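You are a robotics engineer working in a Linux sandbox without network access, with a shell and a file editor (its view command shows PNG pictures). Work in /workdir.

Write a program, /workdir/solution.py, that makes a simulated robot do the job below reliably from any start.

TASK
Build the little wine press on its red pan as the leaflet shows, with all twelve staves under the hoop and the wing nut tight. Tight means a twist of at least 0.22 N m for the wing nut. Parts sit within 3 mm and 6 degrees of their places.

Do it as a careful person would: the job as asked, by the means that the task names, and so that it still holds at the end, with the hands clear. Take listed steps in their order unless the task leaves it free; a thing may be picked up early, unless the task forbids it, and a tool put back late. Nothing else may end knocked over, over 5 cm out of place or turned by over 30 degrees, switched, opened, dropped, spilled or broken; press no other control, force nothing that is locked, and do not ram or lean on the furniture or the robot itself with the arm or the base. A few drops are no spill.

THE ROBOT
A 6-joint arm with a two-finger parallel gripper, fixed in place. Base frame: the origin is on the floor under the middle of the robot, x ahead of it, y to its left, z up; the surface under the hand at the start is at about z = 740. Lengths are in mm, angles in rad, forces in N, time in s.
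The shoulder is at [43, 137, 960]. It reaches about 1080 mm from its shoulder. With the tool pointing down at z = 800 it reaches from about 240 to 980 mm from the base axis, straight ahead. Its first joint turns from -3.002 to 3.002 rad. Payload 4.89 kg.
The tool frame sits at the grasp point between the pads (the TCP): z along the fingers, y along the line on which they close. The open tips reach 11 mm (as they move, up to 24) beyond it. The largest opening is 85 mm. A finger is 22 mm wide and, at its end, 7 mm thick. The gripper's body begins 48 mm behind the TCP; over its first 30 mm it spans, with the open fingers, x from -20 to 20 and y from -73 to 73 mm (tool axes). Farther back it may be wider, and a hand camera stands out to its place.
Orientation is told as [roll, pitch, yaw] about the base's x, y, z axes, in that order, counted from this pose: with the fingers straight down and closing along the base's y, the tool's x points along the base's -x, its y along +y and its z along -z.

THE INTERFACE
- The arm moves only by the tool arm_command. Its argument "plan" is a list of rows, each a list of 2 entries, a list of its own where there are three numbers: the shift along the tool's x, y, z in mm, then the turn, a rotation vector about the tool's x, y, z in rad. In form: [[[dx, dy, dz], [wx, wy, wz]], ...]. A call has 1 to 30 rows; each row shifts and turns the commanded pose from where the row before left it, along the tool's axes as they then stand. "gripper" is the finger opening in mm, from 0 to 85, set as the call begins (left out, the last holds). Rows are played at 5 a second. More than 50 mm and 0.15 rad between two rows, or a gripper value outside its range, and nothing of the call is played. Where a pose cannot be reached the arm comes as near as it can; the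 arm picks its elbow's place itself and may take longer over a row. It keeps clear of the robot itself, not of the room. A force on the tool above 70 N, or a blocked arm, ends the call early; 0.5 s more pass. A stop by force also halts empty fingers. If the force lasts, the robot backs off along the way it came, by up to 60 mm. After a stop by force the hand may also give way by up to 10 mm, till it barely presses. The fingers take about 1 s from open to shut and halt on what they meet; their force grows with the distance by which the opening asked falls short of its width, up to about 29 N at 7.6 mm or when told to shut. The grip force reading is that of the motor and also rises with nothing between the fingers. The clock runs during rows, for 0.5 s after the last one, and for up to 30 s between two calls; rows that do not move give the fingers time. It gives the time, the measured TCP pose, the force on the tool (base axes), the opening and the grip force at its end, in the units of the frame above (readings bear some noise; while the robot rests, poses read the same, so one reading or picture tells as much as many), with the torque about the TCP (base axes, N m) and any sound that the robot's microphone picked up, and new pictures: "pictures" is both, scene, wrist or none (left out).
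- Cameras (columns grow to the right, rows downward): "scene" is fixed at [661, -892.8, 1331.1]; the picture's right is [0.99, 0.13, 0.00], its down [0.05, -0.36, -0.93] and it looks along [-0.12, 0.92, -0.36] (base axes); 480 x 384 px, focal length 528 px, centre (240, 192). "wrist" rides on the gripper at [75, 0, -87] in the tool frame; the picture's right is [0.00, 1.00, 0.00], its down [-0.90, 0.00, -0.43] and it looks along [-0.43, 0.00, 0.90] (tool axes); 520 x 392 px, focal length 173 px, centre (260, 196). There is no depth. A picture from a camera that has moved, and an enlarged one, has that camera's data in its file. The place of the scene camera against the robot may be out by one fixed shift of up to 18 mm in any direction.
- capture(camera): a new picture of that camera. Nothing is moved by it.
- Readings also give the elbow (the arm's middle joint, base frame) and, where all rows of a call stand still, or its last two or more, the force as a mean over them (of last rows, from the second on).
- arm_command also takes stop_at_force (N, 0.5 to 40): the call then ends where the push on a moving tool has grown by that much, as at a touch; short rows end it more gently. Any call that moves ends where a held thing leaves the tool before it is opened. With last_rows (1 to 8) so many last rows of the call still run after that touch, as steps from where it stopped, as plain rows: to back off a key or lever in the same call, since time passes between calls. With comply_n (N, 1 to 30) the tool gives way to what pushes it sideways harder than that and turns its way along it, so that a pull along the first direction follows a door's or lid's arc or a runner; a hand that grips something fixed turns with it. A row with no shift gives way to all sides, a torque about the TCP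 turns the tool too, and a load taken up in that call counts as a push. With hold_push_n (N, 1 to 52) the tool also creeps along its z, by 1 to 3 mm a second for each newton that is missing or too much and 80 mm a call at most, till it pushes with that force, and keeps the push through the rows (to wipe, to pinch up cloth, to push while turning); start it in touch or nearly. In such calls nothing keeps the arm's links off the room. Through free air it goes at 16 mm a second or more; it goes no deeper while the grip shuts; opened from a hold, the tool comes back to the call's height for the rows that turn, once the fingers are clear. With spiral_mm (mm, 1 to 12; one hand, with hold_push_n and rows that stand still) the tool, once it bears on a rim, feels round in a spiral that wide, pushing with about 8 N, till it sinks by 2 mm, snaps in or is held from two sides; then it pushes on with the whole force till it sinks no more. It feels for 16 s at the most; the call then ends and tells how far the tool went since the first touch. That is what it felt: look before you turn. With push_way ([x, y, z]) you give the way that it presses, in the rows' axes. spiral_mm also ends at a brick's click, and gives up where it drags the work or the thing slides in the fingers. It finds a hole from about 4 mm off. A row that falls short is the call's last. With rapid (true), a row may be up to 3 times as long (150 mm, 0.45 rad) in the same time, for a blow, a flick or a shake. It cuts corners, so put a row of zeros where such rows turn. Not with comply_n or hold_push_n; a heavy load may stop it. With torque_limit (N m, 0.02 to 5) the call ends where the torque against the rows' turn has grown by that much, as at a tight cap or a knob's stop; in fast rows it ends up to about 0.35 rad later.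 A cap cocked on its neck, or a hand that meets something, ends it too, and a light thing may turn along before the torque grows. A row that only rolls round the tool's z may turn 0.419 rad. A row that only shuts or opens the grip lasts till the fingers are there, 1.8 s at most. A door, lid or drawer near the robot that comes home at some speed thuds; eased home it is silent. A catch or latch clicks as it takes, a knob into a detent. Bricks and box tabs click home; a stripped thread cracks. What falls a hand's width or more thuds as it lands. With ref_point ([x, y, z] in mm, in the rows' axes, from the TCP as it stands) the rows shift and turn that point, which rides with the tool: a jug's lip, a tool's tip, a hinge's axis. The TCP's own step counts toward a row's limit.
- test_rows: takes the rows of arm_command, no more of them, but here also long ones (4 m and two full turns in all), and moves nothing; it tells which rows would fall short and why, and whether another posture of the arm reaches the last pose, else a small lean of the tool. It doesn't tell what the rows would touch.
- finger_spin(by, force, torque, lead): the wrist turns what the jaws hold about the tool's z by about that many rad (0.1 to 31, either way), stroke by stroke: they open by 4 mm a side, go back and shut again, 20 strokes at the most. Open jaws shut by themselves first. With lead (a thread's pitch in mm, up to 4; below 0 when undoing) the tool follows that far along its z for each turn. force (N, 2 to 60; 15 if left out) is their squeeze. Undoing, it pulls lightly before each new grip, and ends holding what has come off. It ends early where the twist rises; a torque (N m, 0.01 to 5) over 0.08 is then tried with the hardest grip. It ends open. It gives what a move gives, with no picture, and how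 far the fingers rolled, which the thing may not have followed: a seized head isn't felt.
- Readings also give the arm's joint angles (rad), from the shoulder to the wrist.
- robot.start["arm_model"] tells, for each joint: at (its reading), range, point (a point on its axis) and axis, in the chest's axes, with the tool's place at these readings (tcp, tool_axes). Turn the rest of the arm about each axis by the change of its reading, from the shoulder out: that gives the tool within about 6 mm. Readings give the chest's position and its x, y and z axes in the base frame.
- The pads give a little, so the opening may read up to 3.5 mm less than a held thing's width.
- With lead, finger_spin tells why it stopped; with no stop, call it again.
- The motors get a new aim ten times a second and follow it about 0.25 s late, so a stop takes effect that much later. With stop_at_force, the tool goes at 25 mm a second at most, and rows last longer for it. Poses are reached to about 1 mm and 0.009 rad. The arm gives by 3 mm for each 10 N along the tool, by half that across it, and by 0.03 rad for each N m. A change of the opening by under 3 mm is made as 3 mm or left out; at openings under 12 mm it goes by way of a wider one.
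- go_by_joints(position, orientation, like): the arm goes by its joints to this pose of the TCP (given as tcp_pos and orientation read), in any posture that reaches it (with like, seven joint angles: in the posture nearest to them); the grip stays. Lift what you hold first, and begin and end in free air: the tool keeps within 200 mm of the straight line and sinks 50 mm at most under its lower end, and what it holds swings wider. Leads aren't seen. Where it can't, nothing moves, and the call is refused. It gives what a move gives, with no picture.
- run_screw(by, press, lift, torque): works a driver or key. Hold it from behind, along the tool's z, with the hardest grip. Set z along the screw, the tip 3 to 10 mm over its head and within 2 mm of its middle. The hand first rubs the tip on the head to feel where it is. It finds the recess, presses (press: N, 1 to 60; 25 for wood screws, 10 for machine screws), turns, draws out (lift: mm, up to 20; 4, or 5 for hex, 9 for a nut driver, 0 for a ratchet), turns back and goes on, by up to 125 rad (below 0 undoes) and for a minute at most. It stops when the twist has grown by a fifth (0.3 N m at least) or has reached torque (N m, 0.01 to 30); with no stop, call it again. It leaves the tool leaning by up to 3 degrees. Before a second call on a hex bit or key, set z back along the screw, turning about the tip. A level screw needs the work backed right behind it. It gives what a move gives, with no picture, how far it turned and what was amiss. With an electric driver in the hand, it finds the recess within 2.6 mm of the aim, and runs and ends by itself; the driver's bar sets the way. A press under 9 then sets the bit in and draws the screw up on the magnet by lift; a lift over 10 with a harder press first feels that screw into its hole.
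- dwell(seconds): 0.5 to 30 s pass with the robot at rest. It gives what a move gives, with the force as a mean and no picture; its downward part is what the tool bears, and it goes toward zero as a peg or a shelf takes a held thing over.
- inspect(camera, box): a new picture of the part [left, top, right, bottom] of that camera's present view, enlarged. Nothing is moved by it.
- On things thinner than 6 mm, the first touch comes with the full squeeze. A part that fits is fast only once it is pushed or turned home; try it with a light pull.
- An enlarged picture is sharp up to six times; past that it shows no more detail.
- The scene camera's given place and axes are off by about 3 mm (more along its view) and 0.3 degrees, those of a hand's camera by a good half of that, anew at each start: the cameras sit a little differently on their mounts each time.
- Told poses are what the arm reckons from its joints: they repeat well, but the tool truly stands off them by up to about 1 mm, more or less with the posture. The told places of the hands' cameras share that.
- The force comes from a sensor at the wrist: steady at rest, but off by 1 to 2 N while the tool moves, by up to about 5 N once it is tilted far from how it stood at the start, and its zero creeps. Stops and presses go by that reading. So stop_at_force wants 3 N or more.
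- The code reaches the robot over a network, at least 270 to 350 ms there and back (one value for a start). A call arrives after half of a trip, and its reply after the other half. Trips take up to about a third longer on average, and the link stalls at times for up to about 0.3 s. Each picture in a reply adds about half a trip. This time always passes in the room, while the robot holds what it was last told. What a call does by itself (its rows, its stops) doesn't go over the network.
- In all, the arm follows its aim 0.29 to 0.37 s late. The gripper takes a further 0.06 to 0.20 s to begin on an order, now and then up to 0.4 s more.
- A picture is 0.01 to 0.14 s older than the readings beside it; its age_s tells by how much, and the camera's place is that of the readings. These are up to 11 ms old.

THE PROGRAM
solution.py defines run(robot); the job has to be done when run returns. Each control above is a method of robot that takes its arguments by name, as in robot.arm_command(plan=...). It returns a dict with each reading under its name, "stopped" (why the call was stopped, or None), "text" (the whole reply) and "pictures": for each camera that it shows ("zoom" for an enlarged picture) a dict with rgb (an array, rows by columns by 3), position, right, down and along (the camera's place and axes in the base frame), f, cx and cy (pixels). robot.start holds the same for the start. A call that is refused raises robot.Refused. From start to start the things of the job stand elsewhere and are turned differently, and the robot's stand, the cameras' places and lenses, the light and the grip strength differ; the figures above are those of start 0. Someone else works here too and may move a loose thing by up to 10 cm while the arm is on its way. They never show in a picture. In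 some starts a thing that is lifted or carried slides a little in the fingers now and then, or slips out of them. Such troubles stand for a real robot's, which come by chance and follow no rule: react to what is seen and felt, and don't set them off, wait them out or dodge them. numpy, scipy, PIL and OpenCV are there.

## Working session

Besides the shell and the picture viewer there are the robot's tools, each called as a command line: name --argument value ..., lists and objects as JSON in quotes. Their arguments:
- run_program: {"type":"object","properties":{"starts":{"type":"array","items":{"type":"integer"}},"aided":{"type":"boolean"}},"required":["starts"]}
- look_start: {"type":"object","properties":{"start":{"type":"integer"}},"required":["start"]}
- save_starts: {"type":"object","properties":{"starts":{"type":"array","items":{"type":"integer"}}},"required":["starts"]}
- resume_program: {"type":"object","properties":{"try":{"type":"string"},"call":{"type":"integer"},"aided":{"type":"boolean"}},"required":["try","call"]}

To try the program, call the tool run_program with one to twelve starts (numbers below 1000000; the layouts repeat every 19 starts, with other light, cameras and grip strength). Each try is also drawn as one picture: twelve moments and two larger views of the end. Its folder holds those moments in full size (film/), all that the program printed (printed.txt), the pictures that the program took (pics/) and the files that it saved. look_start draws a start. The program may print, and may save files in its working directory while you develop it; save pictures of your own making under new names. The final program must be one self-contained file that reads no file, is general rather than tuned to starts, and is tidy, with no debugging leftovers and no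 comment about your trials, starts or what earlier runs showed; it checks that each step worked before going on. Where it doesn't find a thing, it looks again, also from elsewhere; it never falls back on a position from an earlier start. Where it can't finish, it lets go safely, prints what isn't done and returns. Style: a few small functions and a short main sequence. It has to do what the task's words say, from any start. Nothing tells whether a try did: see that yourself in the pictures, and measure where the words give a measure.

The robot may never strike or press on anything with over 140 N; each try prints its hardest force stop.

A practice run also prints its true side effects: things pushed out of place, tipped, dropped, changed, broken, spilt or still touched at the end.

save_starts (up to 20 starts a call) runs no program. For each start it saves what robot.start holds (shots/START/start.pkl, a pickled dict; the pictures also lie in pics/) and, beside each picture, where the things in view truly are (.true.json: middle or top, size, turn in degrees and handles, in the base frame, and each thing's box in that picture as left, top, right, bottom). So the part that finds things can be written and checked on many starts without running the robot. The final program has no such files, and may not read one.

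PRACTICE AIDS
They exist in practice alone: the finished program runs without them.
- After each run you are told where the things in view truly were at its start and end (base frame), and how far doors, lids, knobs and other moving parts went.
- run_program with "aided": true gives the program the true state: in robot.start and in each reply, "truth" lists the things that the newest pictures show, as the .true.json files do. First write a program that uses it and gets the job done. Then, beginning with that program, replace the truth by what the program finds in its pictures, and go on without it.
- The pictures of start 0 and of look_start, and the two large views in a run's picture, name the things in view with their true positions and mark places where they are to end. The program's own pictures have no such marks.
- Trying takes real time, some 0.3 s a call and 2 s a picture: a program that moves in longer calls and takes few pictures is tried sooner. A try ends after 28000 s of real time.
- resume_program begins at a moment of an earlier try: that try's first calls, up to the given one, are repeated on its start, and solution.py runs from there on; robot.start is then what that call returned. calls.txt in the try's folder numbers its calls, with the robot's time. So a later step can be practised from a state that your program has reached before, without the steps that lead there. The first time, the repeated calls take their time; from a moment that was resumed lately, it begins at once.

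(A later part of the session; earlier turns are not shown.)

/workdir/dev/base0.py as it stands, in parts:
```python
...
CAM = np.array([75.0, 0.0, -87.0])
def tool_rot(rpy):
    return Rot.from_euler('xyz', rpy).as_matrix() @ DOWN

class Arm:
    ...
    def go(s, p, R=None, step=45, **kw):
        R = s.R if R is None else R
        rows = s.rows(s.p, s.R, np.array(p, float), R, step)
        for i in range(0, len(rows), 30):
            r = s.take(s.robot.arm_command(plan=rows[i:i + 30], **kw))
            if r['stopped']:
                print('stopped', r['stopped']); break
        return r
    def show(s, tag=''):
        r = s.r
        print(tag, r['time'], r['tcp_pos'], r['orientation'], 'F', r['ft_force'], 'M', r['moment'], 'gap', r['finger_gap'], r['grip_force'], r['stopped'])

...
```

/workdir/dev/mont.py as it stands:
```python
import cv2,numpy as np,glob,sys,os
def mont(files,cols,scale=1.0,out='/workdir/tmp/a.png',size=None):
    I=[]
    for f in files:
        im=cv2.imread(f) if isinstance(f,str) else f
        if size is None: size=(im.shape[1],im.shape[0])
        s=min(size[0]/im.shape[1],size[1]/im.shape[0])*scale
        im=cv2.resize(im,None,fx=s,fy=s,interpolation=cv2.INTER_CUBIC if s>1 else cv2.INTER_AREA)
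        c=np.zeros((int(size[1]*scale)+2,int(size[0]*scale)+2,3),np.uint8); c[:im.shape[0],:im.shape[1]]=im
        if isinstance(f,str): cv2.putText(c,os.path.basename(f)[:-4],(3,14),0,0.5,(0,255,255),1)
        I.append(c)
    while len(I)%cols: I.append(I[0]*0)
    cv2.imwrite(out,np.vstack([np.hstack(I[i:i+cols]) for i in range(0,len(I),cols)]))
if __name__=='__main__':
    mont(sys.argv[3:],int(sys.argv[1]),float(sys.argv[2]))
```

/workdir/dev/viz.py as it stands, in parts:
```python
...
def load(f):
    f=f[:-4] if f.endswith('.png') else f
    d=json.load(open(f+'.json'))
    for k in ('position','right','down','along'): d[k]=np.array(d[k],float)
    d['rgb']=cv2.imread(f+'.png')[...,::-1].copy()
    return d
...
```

View /workdir/tmp/b.png

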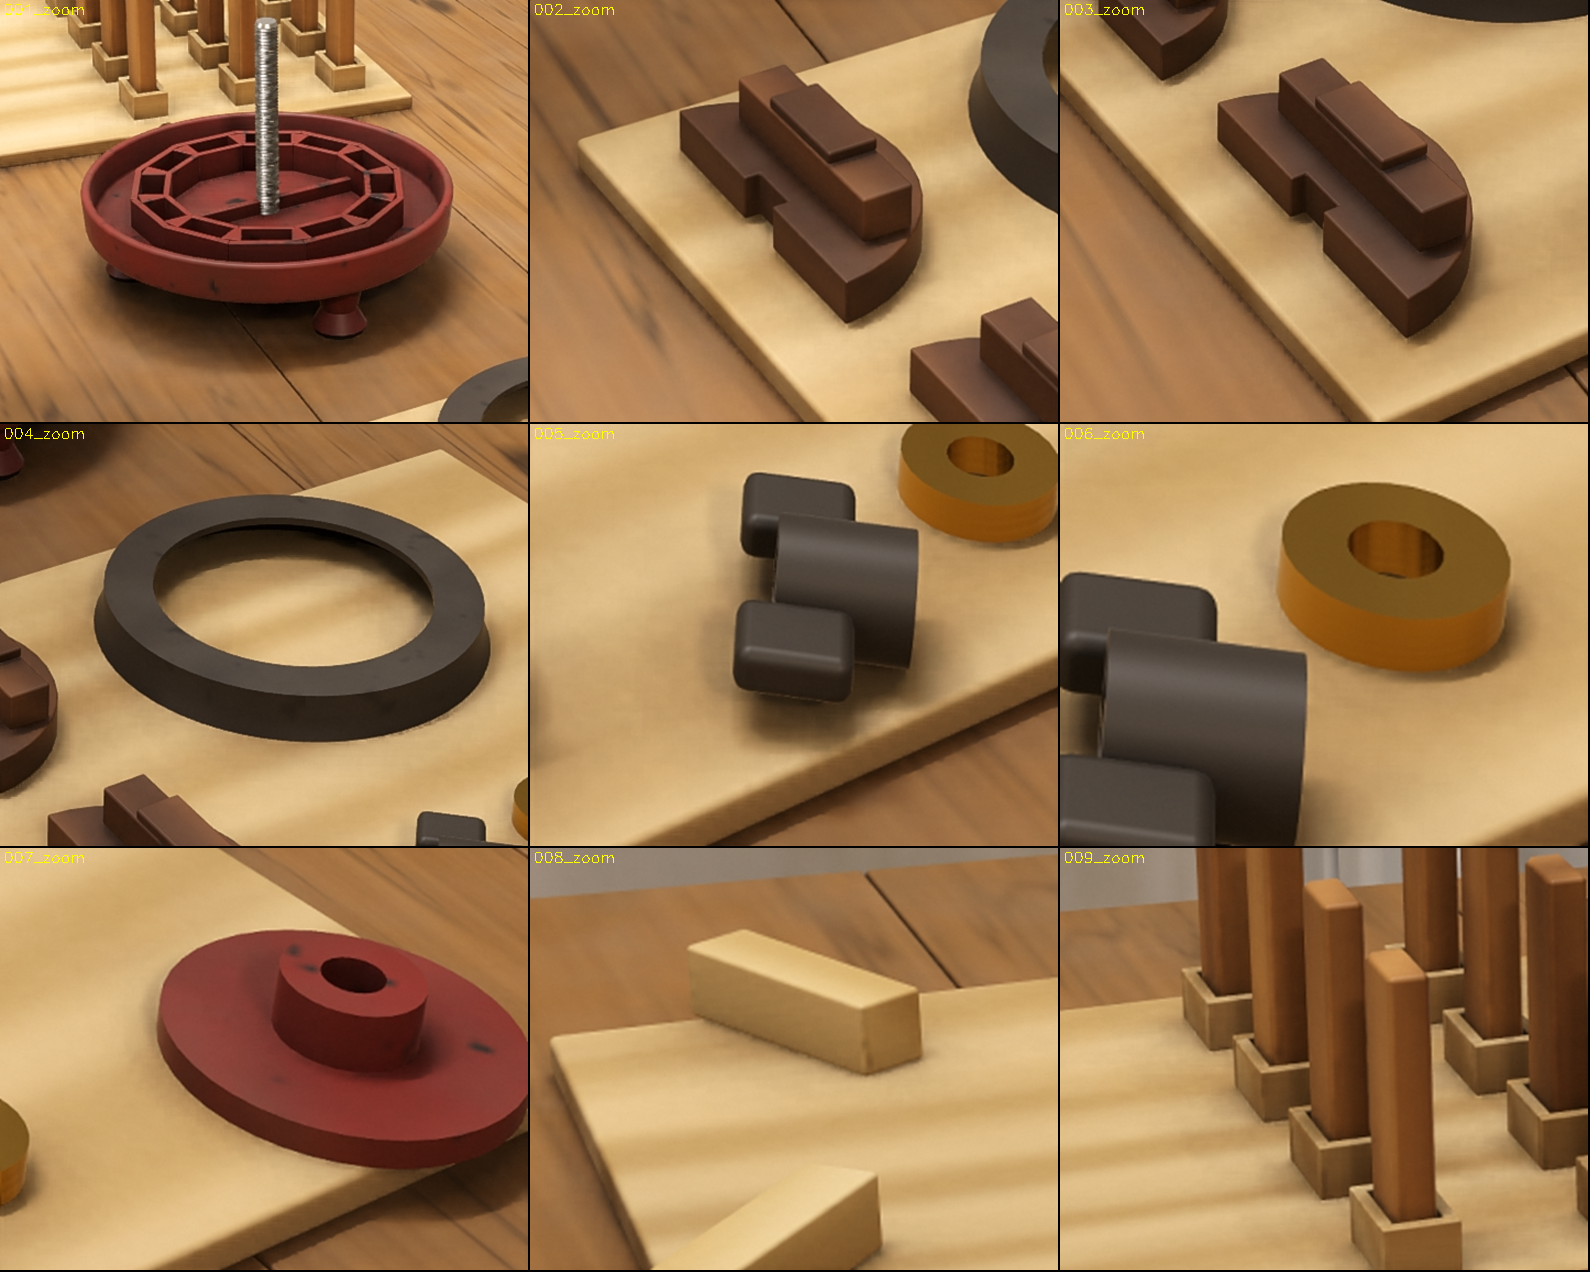

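View /workdir/tmp/a.png

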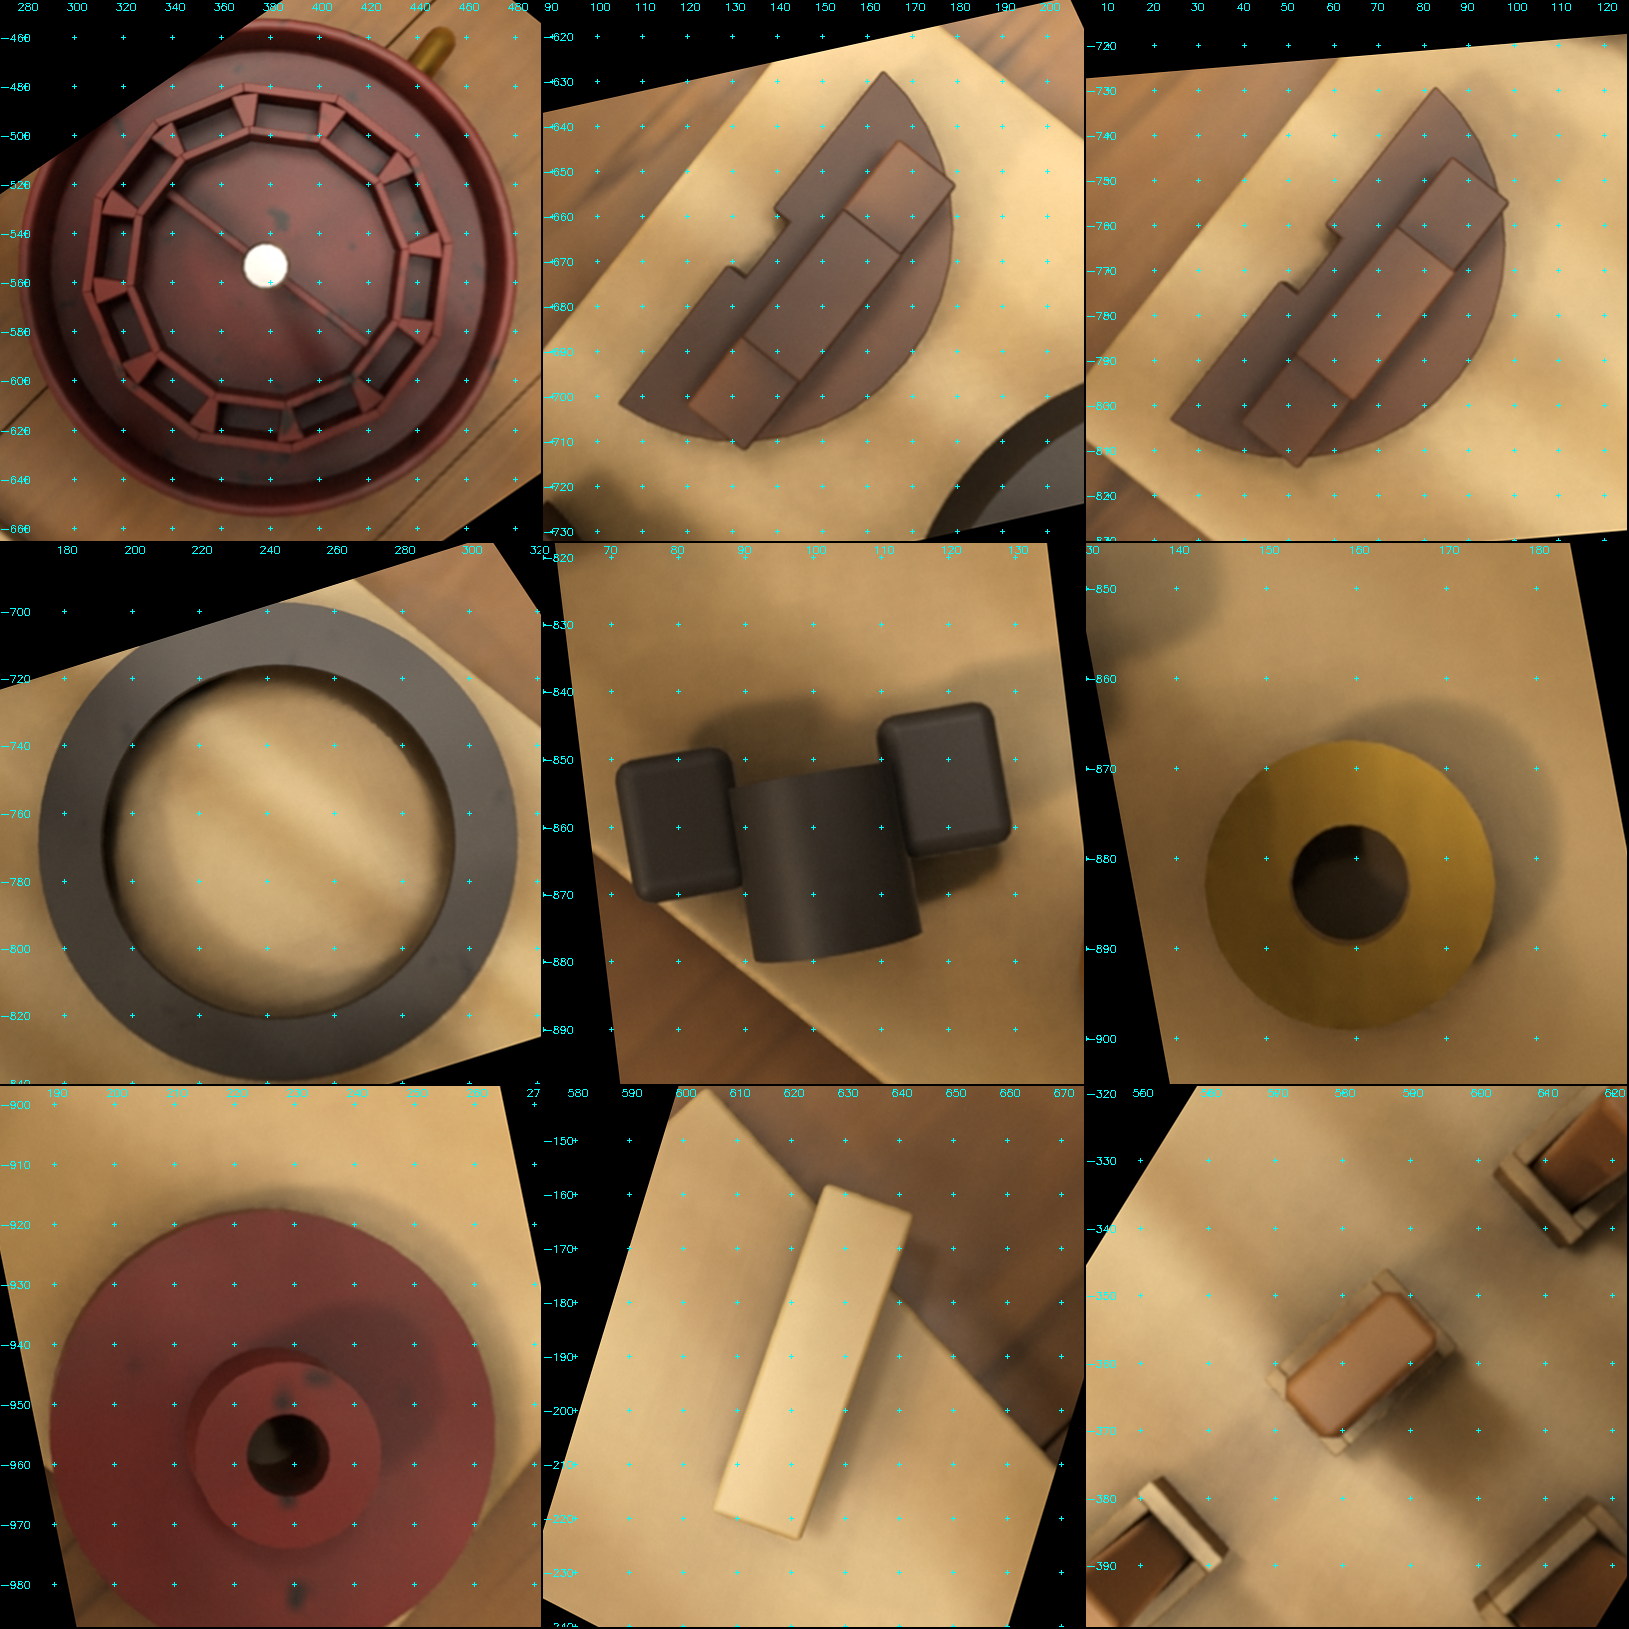

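```bash
cd /workdir; python3 - <<'EOF'
import json,numpy as np
for i in range(19):
    t=json.load(open(f'shots/{i}/pics/000_scene.true.json'))['things']
    pan=np.array(t[0]['centre']); st=np.array([x['centre'] for x in t if x['name']=='oak stave'])
    def pol(p): return '(%4.0f,%4.0f)'%(np.hypot(*p[:2]),np.degrees(np.arctan2(p[1],p[0])-np.arctan2(pan[1],pan[0])))
    print(i,'az %.0f'%np.degrees(np.arctan2(pan[1],pan[0])),'pan',pol(pan),'rack',pol(st.mean(0)),'maxr %.0f'%np.hypot(st[:,0],st[:,1]).max(),len(st),set(x['tilt'] for x in t if x['name']=='oak stave'),[(x['name'][:4],pol(np.array(x['centre'])),x['tilt'],x['foot_top_z']) for x in t if x['name'] not in('oak stave','press pan')])
EOF
cat dev/base0.py > solution.py; cat >> solution.py <<'EOF'
def run(robot):
    a = Arm(robot)
    T = robot.start['truth']
    pan=np.array(T[0]['centre']); az=np.arctan2(pan[1],pan[0])
    for d in (-0.75,-0.4,0,0.35,0.7):
        R=tool_rot([0,0,az+d])
        r=np.hypot(*pan[:2])+(50 if d else 0)
        c=np.array([r*np.cos(az+d),r*np.sin(az+d),0])
        p=c-R@CAM; p[2]=1100
        a.go(p,R); a.show()
        robot.inspect(camera='wrist',box=[110,0,410,226])
EOF
```

```text
0 az 42 pan ( 685,   0) rack ( 740,  25) maxr 843 12 {0} [('half', '( 569, -25)', 0, [750.0, 782.0]), ('pale', '( 632,  30)', 0, [750.0, 768.0]), ('half', '( 680, -39)', 0, [750.0, 782.0])]
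1 az -54 pan ( 666,   0) rack ( 756,  24) maxr 850 12 {0} [('half', '( 695, -23)', 0, [750.0, 782.0]), ('pale', '( 652,  37)', 0, [750.0, 768.0]), ('half', '( 783, -31)', 0, [750.0, 782.0])]
2 az -13 pan ( 644,   0) rack ( 700,  28) maxr 793 12 {0} [('half', '( 600, -25)', 0, [750.0, 782.0]), ('pale', '( 576,  28)', 0, [750.0, 768.0]), ('half', '( 697, -36)', 14, [740.0, 790.0])]
3 az 43 pan ( 713,   0) rack ( 832,  22) maxr 929 12 {0} [('half', '( 637, -21)', 0, [750.0, 782.0]), ('pale', '( 975,  25)', 21, [740.0, 771.0]), ('half', '( 714, -33)', 0, [750.0, 782.0])]
4 az -58 pan ( 531,   0) rack ( 590,  31) maxr 683 12 {0} [('half', '( 543, -30)', 0, [750.0, 782.0]), ('pale', '( 621,  47)', 10, [740.0, 769.0]), ('half', '( 691, -40)', 0, [750.0, 782.0])]
5 az 34 pan ( 656,   0) rack ( 738,  24) maxr 829 12 {0} [('half', '( 667, -22)', 0, [750.0, 782.0]), ('pale', '( 601,  41)', 0, [750.0, 768.0]), ('half', '( 756, -37)', 16, [734.0, 794.0])]
6 az -16 pan ( 652,   0) rack ( 694,  26) maxr 784 12 {0} [('half', '( 672, -23)', 0, [750.0, 782.0]), ('pale', '( 667,  41)', 0, [740.0, 758.0]), ('half', '( 759, -35)', 0, [750.0, 782.0])]
7 az 42 pan ( 693,   0) rack ( 821,  23) maxr 917 12 {0} [('half', '( 689, -27)', 0, [750.0, 782.0]), ('pale', '( 741,  31)', 0, [750.0, 768.0]), ('half', '( 726, -36)', 0, [750.0, 782.0])]
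8 az 43 pan ( 669,   0) rack ( 784,  23) maxr 882 12 {0} [('half', '( 596, -26)', 0, [750.0, 782.0]), ('pale', '( 667,  36)', 0, [750.0, 768.0]), ('half', '( 674, -35)', 0, [750.0, 782.0])]
9 az -2 pan ( 595,   0) rack ( 730,  25) maxr 826 12 {0} [('half', '( 551, -31)', 0, [750.0, 782.0]), ('pale', '( 665,  43)', 90, [740.0, 758.0]), ('half', '( 669, -41)', 0, [750.0, 782.0])]
10 az -14 pan ( 718,   0) rack ( 795,  23) maxr 879 12 {0} [('half', '( 760, -20)', 0, [750.0, 782.0]), ('pale', '( 608,  26)', 0, [750.0, 768.0]), ('half', '( 815, -28)', 0, [750.0, 782.0])]
11 az -46 pan ( 676,   0) rack ( 761,  24) maxr 860 12 {0} [('half', '( 670, -25)', 0, [750.0, 782.0]), ('pale', '( 645,  25)', 0, [750.0, 768.0]), ('half', '( 676, -38)', 0, [750.0, 782.0])]
12 az -20 pan ( 646,   0) rack ( 835,  18) maxr 950 12 {0} [('half', '( 454, -19)', 0, [750.0, 782.0]), ('pale', '( 798,  26)', 0, [750.0, 768.0]), ('half', '( 437, -47)', 10, [740.0, 789.0])]
13 az -26 pan ( 691,   0) rack ( 856,  19) maxr 969 12 {0} [('half', '( 497, -30)', 0, [750.0, 782.0]), ('pale', '( 780,  35)', 16, [740.0, 776.0]), ('half', '( 498, -40)', 0, [750.0, 782.0])]
14 az 30 pan ( 666,   0) rack ( 749,  26) maxr 836 12 {0} [('half', '( 668, -23)', 0, [750.0, 782.0]), ('pale', '( 609,  27)', 0, [750.0, 768.0]), ('half', '( 811, -33)', 0, [750.0, 782.0])]
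15 az -6 pan ( 669,   0) rack ( 817,  22) maxr 910 12 {0} [('half', '( 673, -23)', 0, [750.0, 782.0]), ('pale', '( 960,  30)', 90, [740.0, 758.0]), ('half', '( 750, -31)', 0, [750.0, 782.0])]
16 az 43 pan ( 706,   0) rack ( 780,  22) maxr 880 12 {0} [('half', '( 652, -24)', 0, [750.0, 782.0]), ('pale', '( 733,  36)', 0, [750.0, 768.0]), ('half', '( 706, -33)', 0, [750.0, 782.0])]
17 az 49 pan ( 594,   0) rack ( 714,  24) maxr 819 12 {0} [('half', '( 521, -29)', 0, [750.0, 782.0]), ('pale', '( 795,  34)', 0, [740.0, 758.0]), ('half', '( 556, -44)', 0, [750.0, 782.0])]
18 az -56 pan ( 617,   0) rack ( 711,  26) maxr 801 12 {0} [('half', '( 630, -24)', 0, [750.0, 782.0]), ('pale', '( 623,  40)', 0, [750.0, 768.0]), ('half', '( 701, -37)', 0, [750.0, 782.0])]
```

run_program --starts '[3,4,5]' --aided true

```text
start 3: the program ran to its end; ended at 19 s after 10 calls; force stops 0; side effects: none; picture: runs/006_start3/film.png
truly, at the start (base frame, mm): press pan middle [524.0, 483.0, 810.0], turned -133.0 degrees; oak stave middle [336.0, 866.0, 792.0], turned -45.0 degrees; oak stave middle [382.0, 820.0, 792.0], turned -45.0 degrees; oak stave middle [428.0, 774.0, 792.0], turned -45.0 degrees; oak stave middle [474.0, 728.0, 792.0], turned -45.0 degrees; oak stave middle [290.0, 820.0, 792.0], turned -45.0 degrees; oak stave middle [336.0, 774.0, 792.0], turned -45.0 degrees; oak stave middle [382.0, 728.0, 792.0], turned -45.0 degrees; oak stave middle [428.0, 682.0, 792.0], turned -45.0 degrees; oak stave middle [244.0, 774.0, 792.0], turned -45.0 degrees; oak stave middle [290.0, 728.0, 792.0], turned -45.0 degrees; oak stave middle [336.0, 682.0, 792.0], turned -45.0 degrees; oak stave middle [382.0, 636.0, 792.0], turned -45.0 degrees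; half-moon board middle [592.0, 235.0, 766.0], turned 45.0 degrees; pale block middle [364.0, 904.0, 755.0], turned 24.0 degrees; half-moon board middle [703.0, 125.0, 766.0], turned -34.0 degrees
truly, at the end (base frame, mm): press pan middle [524.0, 483.0, 810.0], turned -133.0 degrees; oak stave middle [336.0, 866.0, 792.0], turned -45.0 degrees; oak stave middle [382.0, 820.0, 792.0], turned -45.0 degrees; oak stave middle [428.0, 774.0, 792.0], turned -45.0 degrees; oak stave middle [474.0, 728.0, 792.0], turned -45.0 degrees; oak stave middle [290.0, 820.0, 792.0], turned -45.0 degrees; oak stave middle [336.0, 774.0, 792.0], turned -45.0 degrees; oak stave middle [382.0, 728.0, 792.0], turned -45.0 degrees; oak stave middle [428.0, 682.0, 792.0], turned -45.0 degrees; oak stave middle [244.0, 774.0, 792.0], turned -45.0 degrees; oak stave middle [290.0, 728.0, 792.0], turned -45.0 degrees; oak stave middle [336.0, 682.0, 792.0], turned -45.0 degrees; oak stave middle [382.0, 636.0, 792.0], turned -45.0 degrees; half-moon board middle [592.0, 235.0, 766.0], turned 45.0 degrees; pale block middle [364.0, 904.0, 755.0], turned 24.0 degrees; half-moon board middle [703.0, 125.0, 766.0], turned -34.0 degrees
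 4.4 [837.6, -4.7, 1100.5] [0.003, 0.004, -0.009] F [0.3, -0.3, -0.1] M [0.03, 0.03, 0.0] gap 85.1 0.1 None
 8.1 [787.5, 281.9, 1098.9] [-0.007, -0.005, 0.349] F [0.1, -0.1, 0.0] M [0.02, 0.01, 0.0] gap 85.1 0.0 None
 12.3 [579.2, 536.1, 1101.8] [0.003, 0.002, 0.745] F [0.1, -0.5, 0.0] M [0.07, 0.01, 0.0] gap 85.1 0.1 None
 15.3 [384.3, 744.1, 1099.4] [-0.002, 0.002, 1.088] F [0.2, 0.1, 0.1] M [0.0, 0.01, 0.0] gap 85.1 0.2 None
 18.3 [104.7, 829.7, 1100.8] [-0.002, -0.005, 1.45] F [0.3, 0.3, -0.1] M [-0.02, 0.04, -0.01] gap 85.1 0.0 None

start 4: the program ran to its end; ended at 15 s after 10 calls; force stops 0; side effects: none; picture: runs/006_start4/film.png
truly, at the start (base frame, mm): press pan middle [279.0, -452.0, 810.0], turned 122.0 degrees; oak stave middle [640.0, -238.0, 792.0], turned -132.0 degrees; oak stave middle [597.0, -286.0, 792.0], turned -132.0 degrees; oak stave middle [553.0, -334.0, 792.0], turned -132.0 degrees; oak stave middle [510.0, -382.0, 792.0], turned -132.0 degrees; oak stave middle [592.0, -194.0, 792.0], turned -132.0 degrees; oak stave middle [548.0, -242.0, 792.0], turned -132.0 degrees; oak stave middle [505.0, -291.0, 792.0], turned -132.0 degrees; oak stave middle [461.0, -339.0, 792.0], turned -132.0 degrees; oak stave middle [544.0, -151.0, 792.0], turned -132.0 degrees; oak stave middle [500.0, -199.0, 792.0], turned -132.0 degrees; oak stave middle [457.0, -247.0, 792.0], turned -132.0 degrees; oak stave middle [413.0, -295.0, 792.0], turned -132.0 degrees; half-moon board middle [20.0, -543.0, 766.0], turned 149.0 degrees; pale block middle [609.0, -124.0, 755.0], turned 133.0 degrees; half-moon board middle [-105.0, -683.0, 766.0], turned -151.0 degrees
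truly, at the end (base frame, mm): press pan middle [279.0, -452.0, 810.0], turned 122.0 degrees; oak stave middle [640.0, -238.0, 792.0], turned -132.0 degrees; oak stave middle [597.0, -286.0, 792.0], turned -132.0 degrees; oak stave middle [553.0, -334.0, 792.0], turned -132.0 degrees; oak stave middle [510.0, -382.0, 792.0], turned -132.0 degrees; oak stave middle [592.0, -194.0, 792.0], turned -132.0 degrees; oak stave middle [548.0, -242.0, 792.0], turned -132.0 degrees; oak stave middle [505.0, -291.0, 792.0], turned -132.0 degrees; oak stave middle [461.0, -339.0, 792.0], turned -132.0 degrees; oak stave middle [544.0, -151.0, 792.0], turned -132.0 degrees; oak stave middle [500.0, -199.0, 792.0], turned -132.0 degrees; oak stave middle [457.0, -247.0, 792.0], turned -132.0 degrees; oak stave middle [413.0, -295.0, 792.0], turned -132.0 degrees; half-moon board middle [20.0, -543.0, 766.0], turned 149.0 degrees; pale block middle [609.0, -124.0, 755.0], turned 133.0 degrees; half-moon board middle [-105.0, -683.0, 766.0], turned -151.0 degrees
 3.6 [-30.3, -602.3, 1103.2] [0.005, 0.0, -1.489] F [-0.2, 0.6, 0.2] M [-0.11, -0.03, 0.0] gap 85.1 0.0 None
 6.5 [99.3, -649.0, 1098.6] [-0.005, 0.004, -1.417] F [-0.7, 0.1, -0.3] M [-0.02, -0.1, 0.01] gap 85.1 0.1 None
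 9.1 [319.0, -515.0, 1100.5] [-0.005, -0.005, -1.021] F [0.0, -0.3, -0.6] M [0.06, -0.01, 0.01] gap 85.1 0.0 None
 11.4 [515.4, -406.8, 1100.6] [0.004, -0.002, -0.667] F [-0.5, -0.2, -0.5] M [0.04, -0.08, 0.0] gap 85.1 0.0 None
 14.8 [623.4, -205.8, 1100.7] [0.004, 0.003, -0.319] F [-0.5, -0.3, 0.0] M [0.02, -0.09, 0.01] gap 85.1 0.1 None

start 5: the program ran to its end; ended at 16 s after 10 calls; force stops 0; side effects: none; picture: runs/006_start5/film.png
truly, at the start (base frame, mm): press pan middle [541.0, 371.0, 810.0], turned -67.0 degrees; oak stave middle [363.0, 745.0, 792.0], turned -46.0 degrees; oak stave middle [408.0, 698.0, 792.0], turned -46.0 degrees; oak stave middle [453.0, 652.0, 792.0], turned -46.0 degrees; oak stave middle [498.0, 605.0, 792.0], turned -46.0 degrees; oak stave middle [316.0, 700.0, 792.0], turned -46.0 degrees; oak stave middle [361.0, 653.0, 792.0], turned -46.0 degrees; oak stave middle [407.0, 606.0, 792.0], turned -46.0 degrees; oak stave middle [452.0, 560.0, 792.0], turned -46.0 degrees; oak stave middle [270.0, 655.0, 792.0], turned -46.0 degrees; oak stave middle [315.0, 608.0, 792.0], turned -46.0 degrees; oak stave middle [360.0, 561.0, 792.0], turned -46.0 degrees; oak stave middle [405.0, 515.0, 792.0], turned -46.0 degrees; half-moon board middle [651.0, 144.0, 766.0], turned -45.0 degrees; pale block middle [148.0, 583.0, 759.0], turned 8.0 degrees; half-moon board middle [755.0, -37.0, 764.0], turned 97.0 degrees
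truly, at the end (base frame, mm): press pan middle [541.0, 371.0, 810.0], turned -67.0 degrees; oak stave middle [363.0, 745.0, 792.0], turned -46.0 degrees; oak stave middle [408.0, 698.0, 792.0], turned -46.0 degrees; oak stave middle [453.0, 652.0, 792.0], turned -46.0 degrees; oak stave middle [498.0, 605.0, 792.0], turned -46.0 degrees; oak stave middle [316.0, 700.0, 792.0], turned -46.0 degrees; oak stave middle [361.0, 653.0, 792.0], turned -46.0 degrees; oak stave middle [407.0, 606.0, 792.0], turned -46.0 degrees; oak stave middle [452.0, 560.0, 792.0], turned -46.0 degrees; oak stave middle [270.0, 655.0, 792.0], turned -46.0 degrees; oak stave middle [315.0, 608.0, 792.0], turned -46.0 degrees; oak stave middle [360.0, 561.0, 792.0], turned -46.0 degrees; oak stave middle [405.0, 515.0, 792.0], turned -46.0 degrees; half-moon board middle [651.0, 144.0, 766.0], turned -45.0 degrees; pale block middle [148.0, 583.0, 759.0], turned 8.0 degrees; half-moon board middle [755.0, -37.0, 764.0], turned 97.0 degrees
 4.0 [772.4, -115.7, 1101.0] [0.004, -0.002, -0.147] F [-0.2, 0.1, 0.0] M [-0.03, -0.01, 0.01] gap 85.0 0.0 None
 6.9 [766.0, 156.3, 1099.1] [-0.005, 0.004, 0.204] F [0.1, -0.3, -0.3] M [0.06, 0.0, 0.02] gap 85.0 0.2 None
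 9.7 [603.1, 413.8, 1100.2] [0.0, -0.002, 0.599] F [0.3, -0.6, -0.2] M [0.12, 0.03, 0.01] gap 85.0 0.0 None
 12.3 [454.0, 636.2, 1100.0] [-0.002, -0.003, 0.951] F [-0.2, -0.5, -0.2] M [0.12, 0.0, 0.04] gap 85.0 0.0 None
 15.1 [208.1, 753.2, 1100.9] [0.003, 0.003, 1.3] F [0.2, -0.1, 0.0] M [0.02, 0.03, 0.01] gap 85.0 0.2 None
```

```bash
cd /workdir; sed -i 's/a.go(p,R); a.show()/a.go(p,R)/' solution.py; python3 dev/mont.py 4 0.9 $(for s in 3 4 5; do ls runs/006_start$s/pics/*zoom.png | sed -n '1p;2p;4p;5p'; done)
```

```text
(no output)
```

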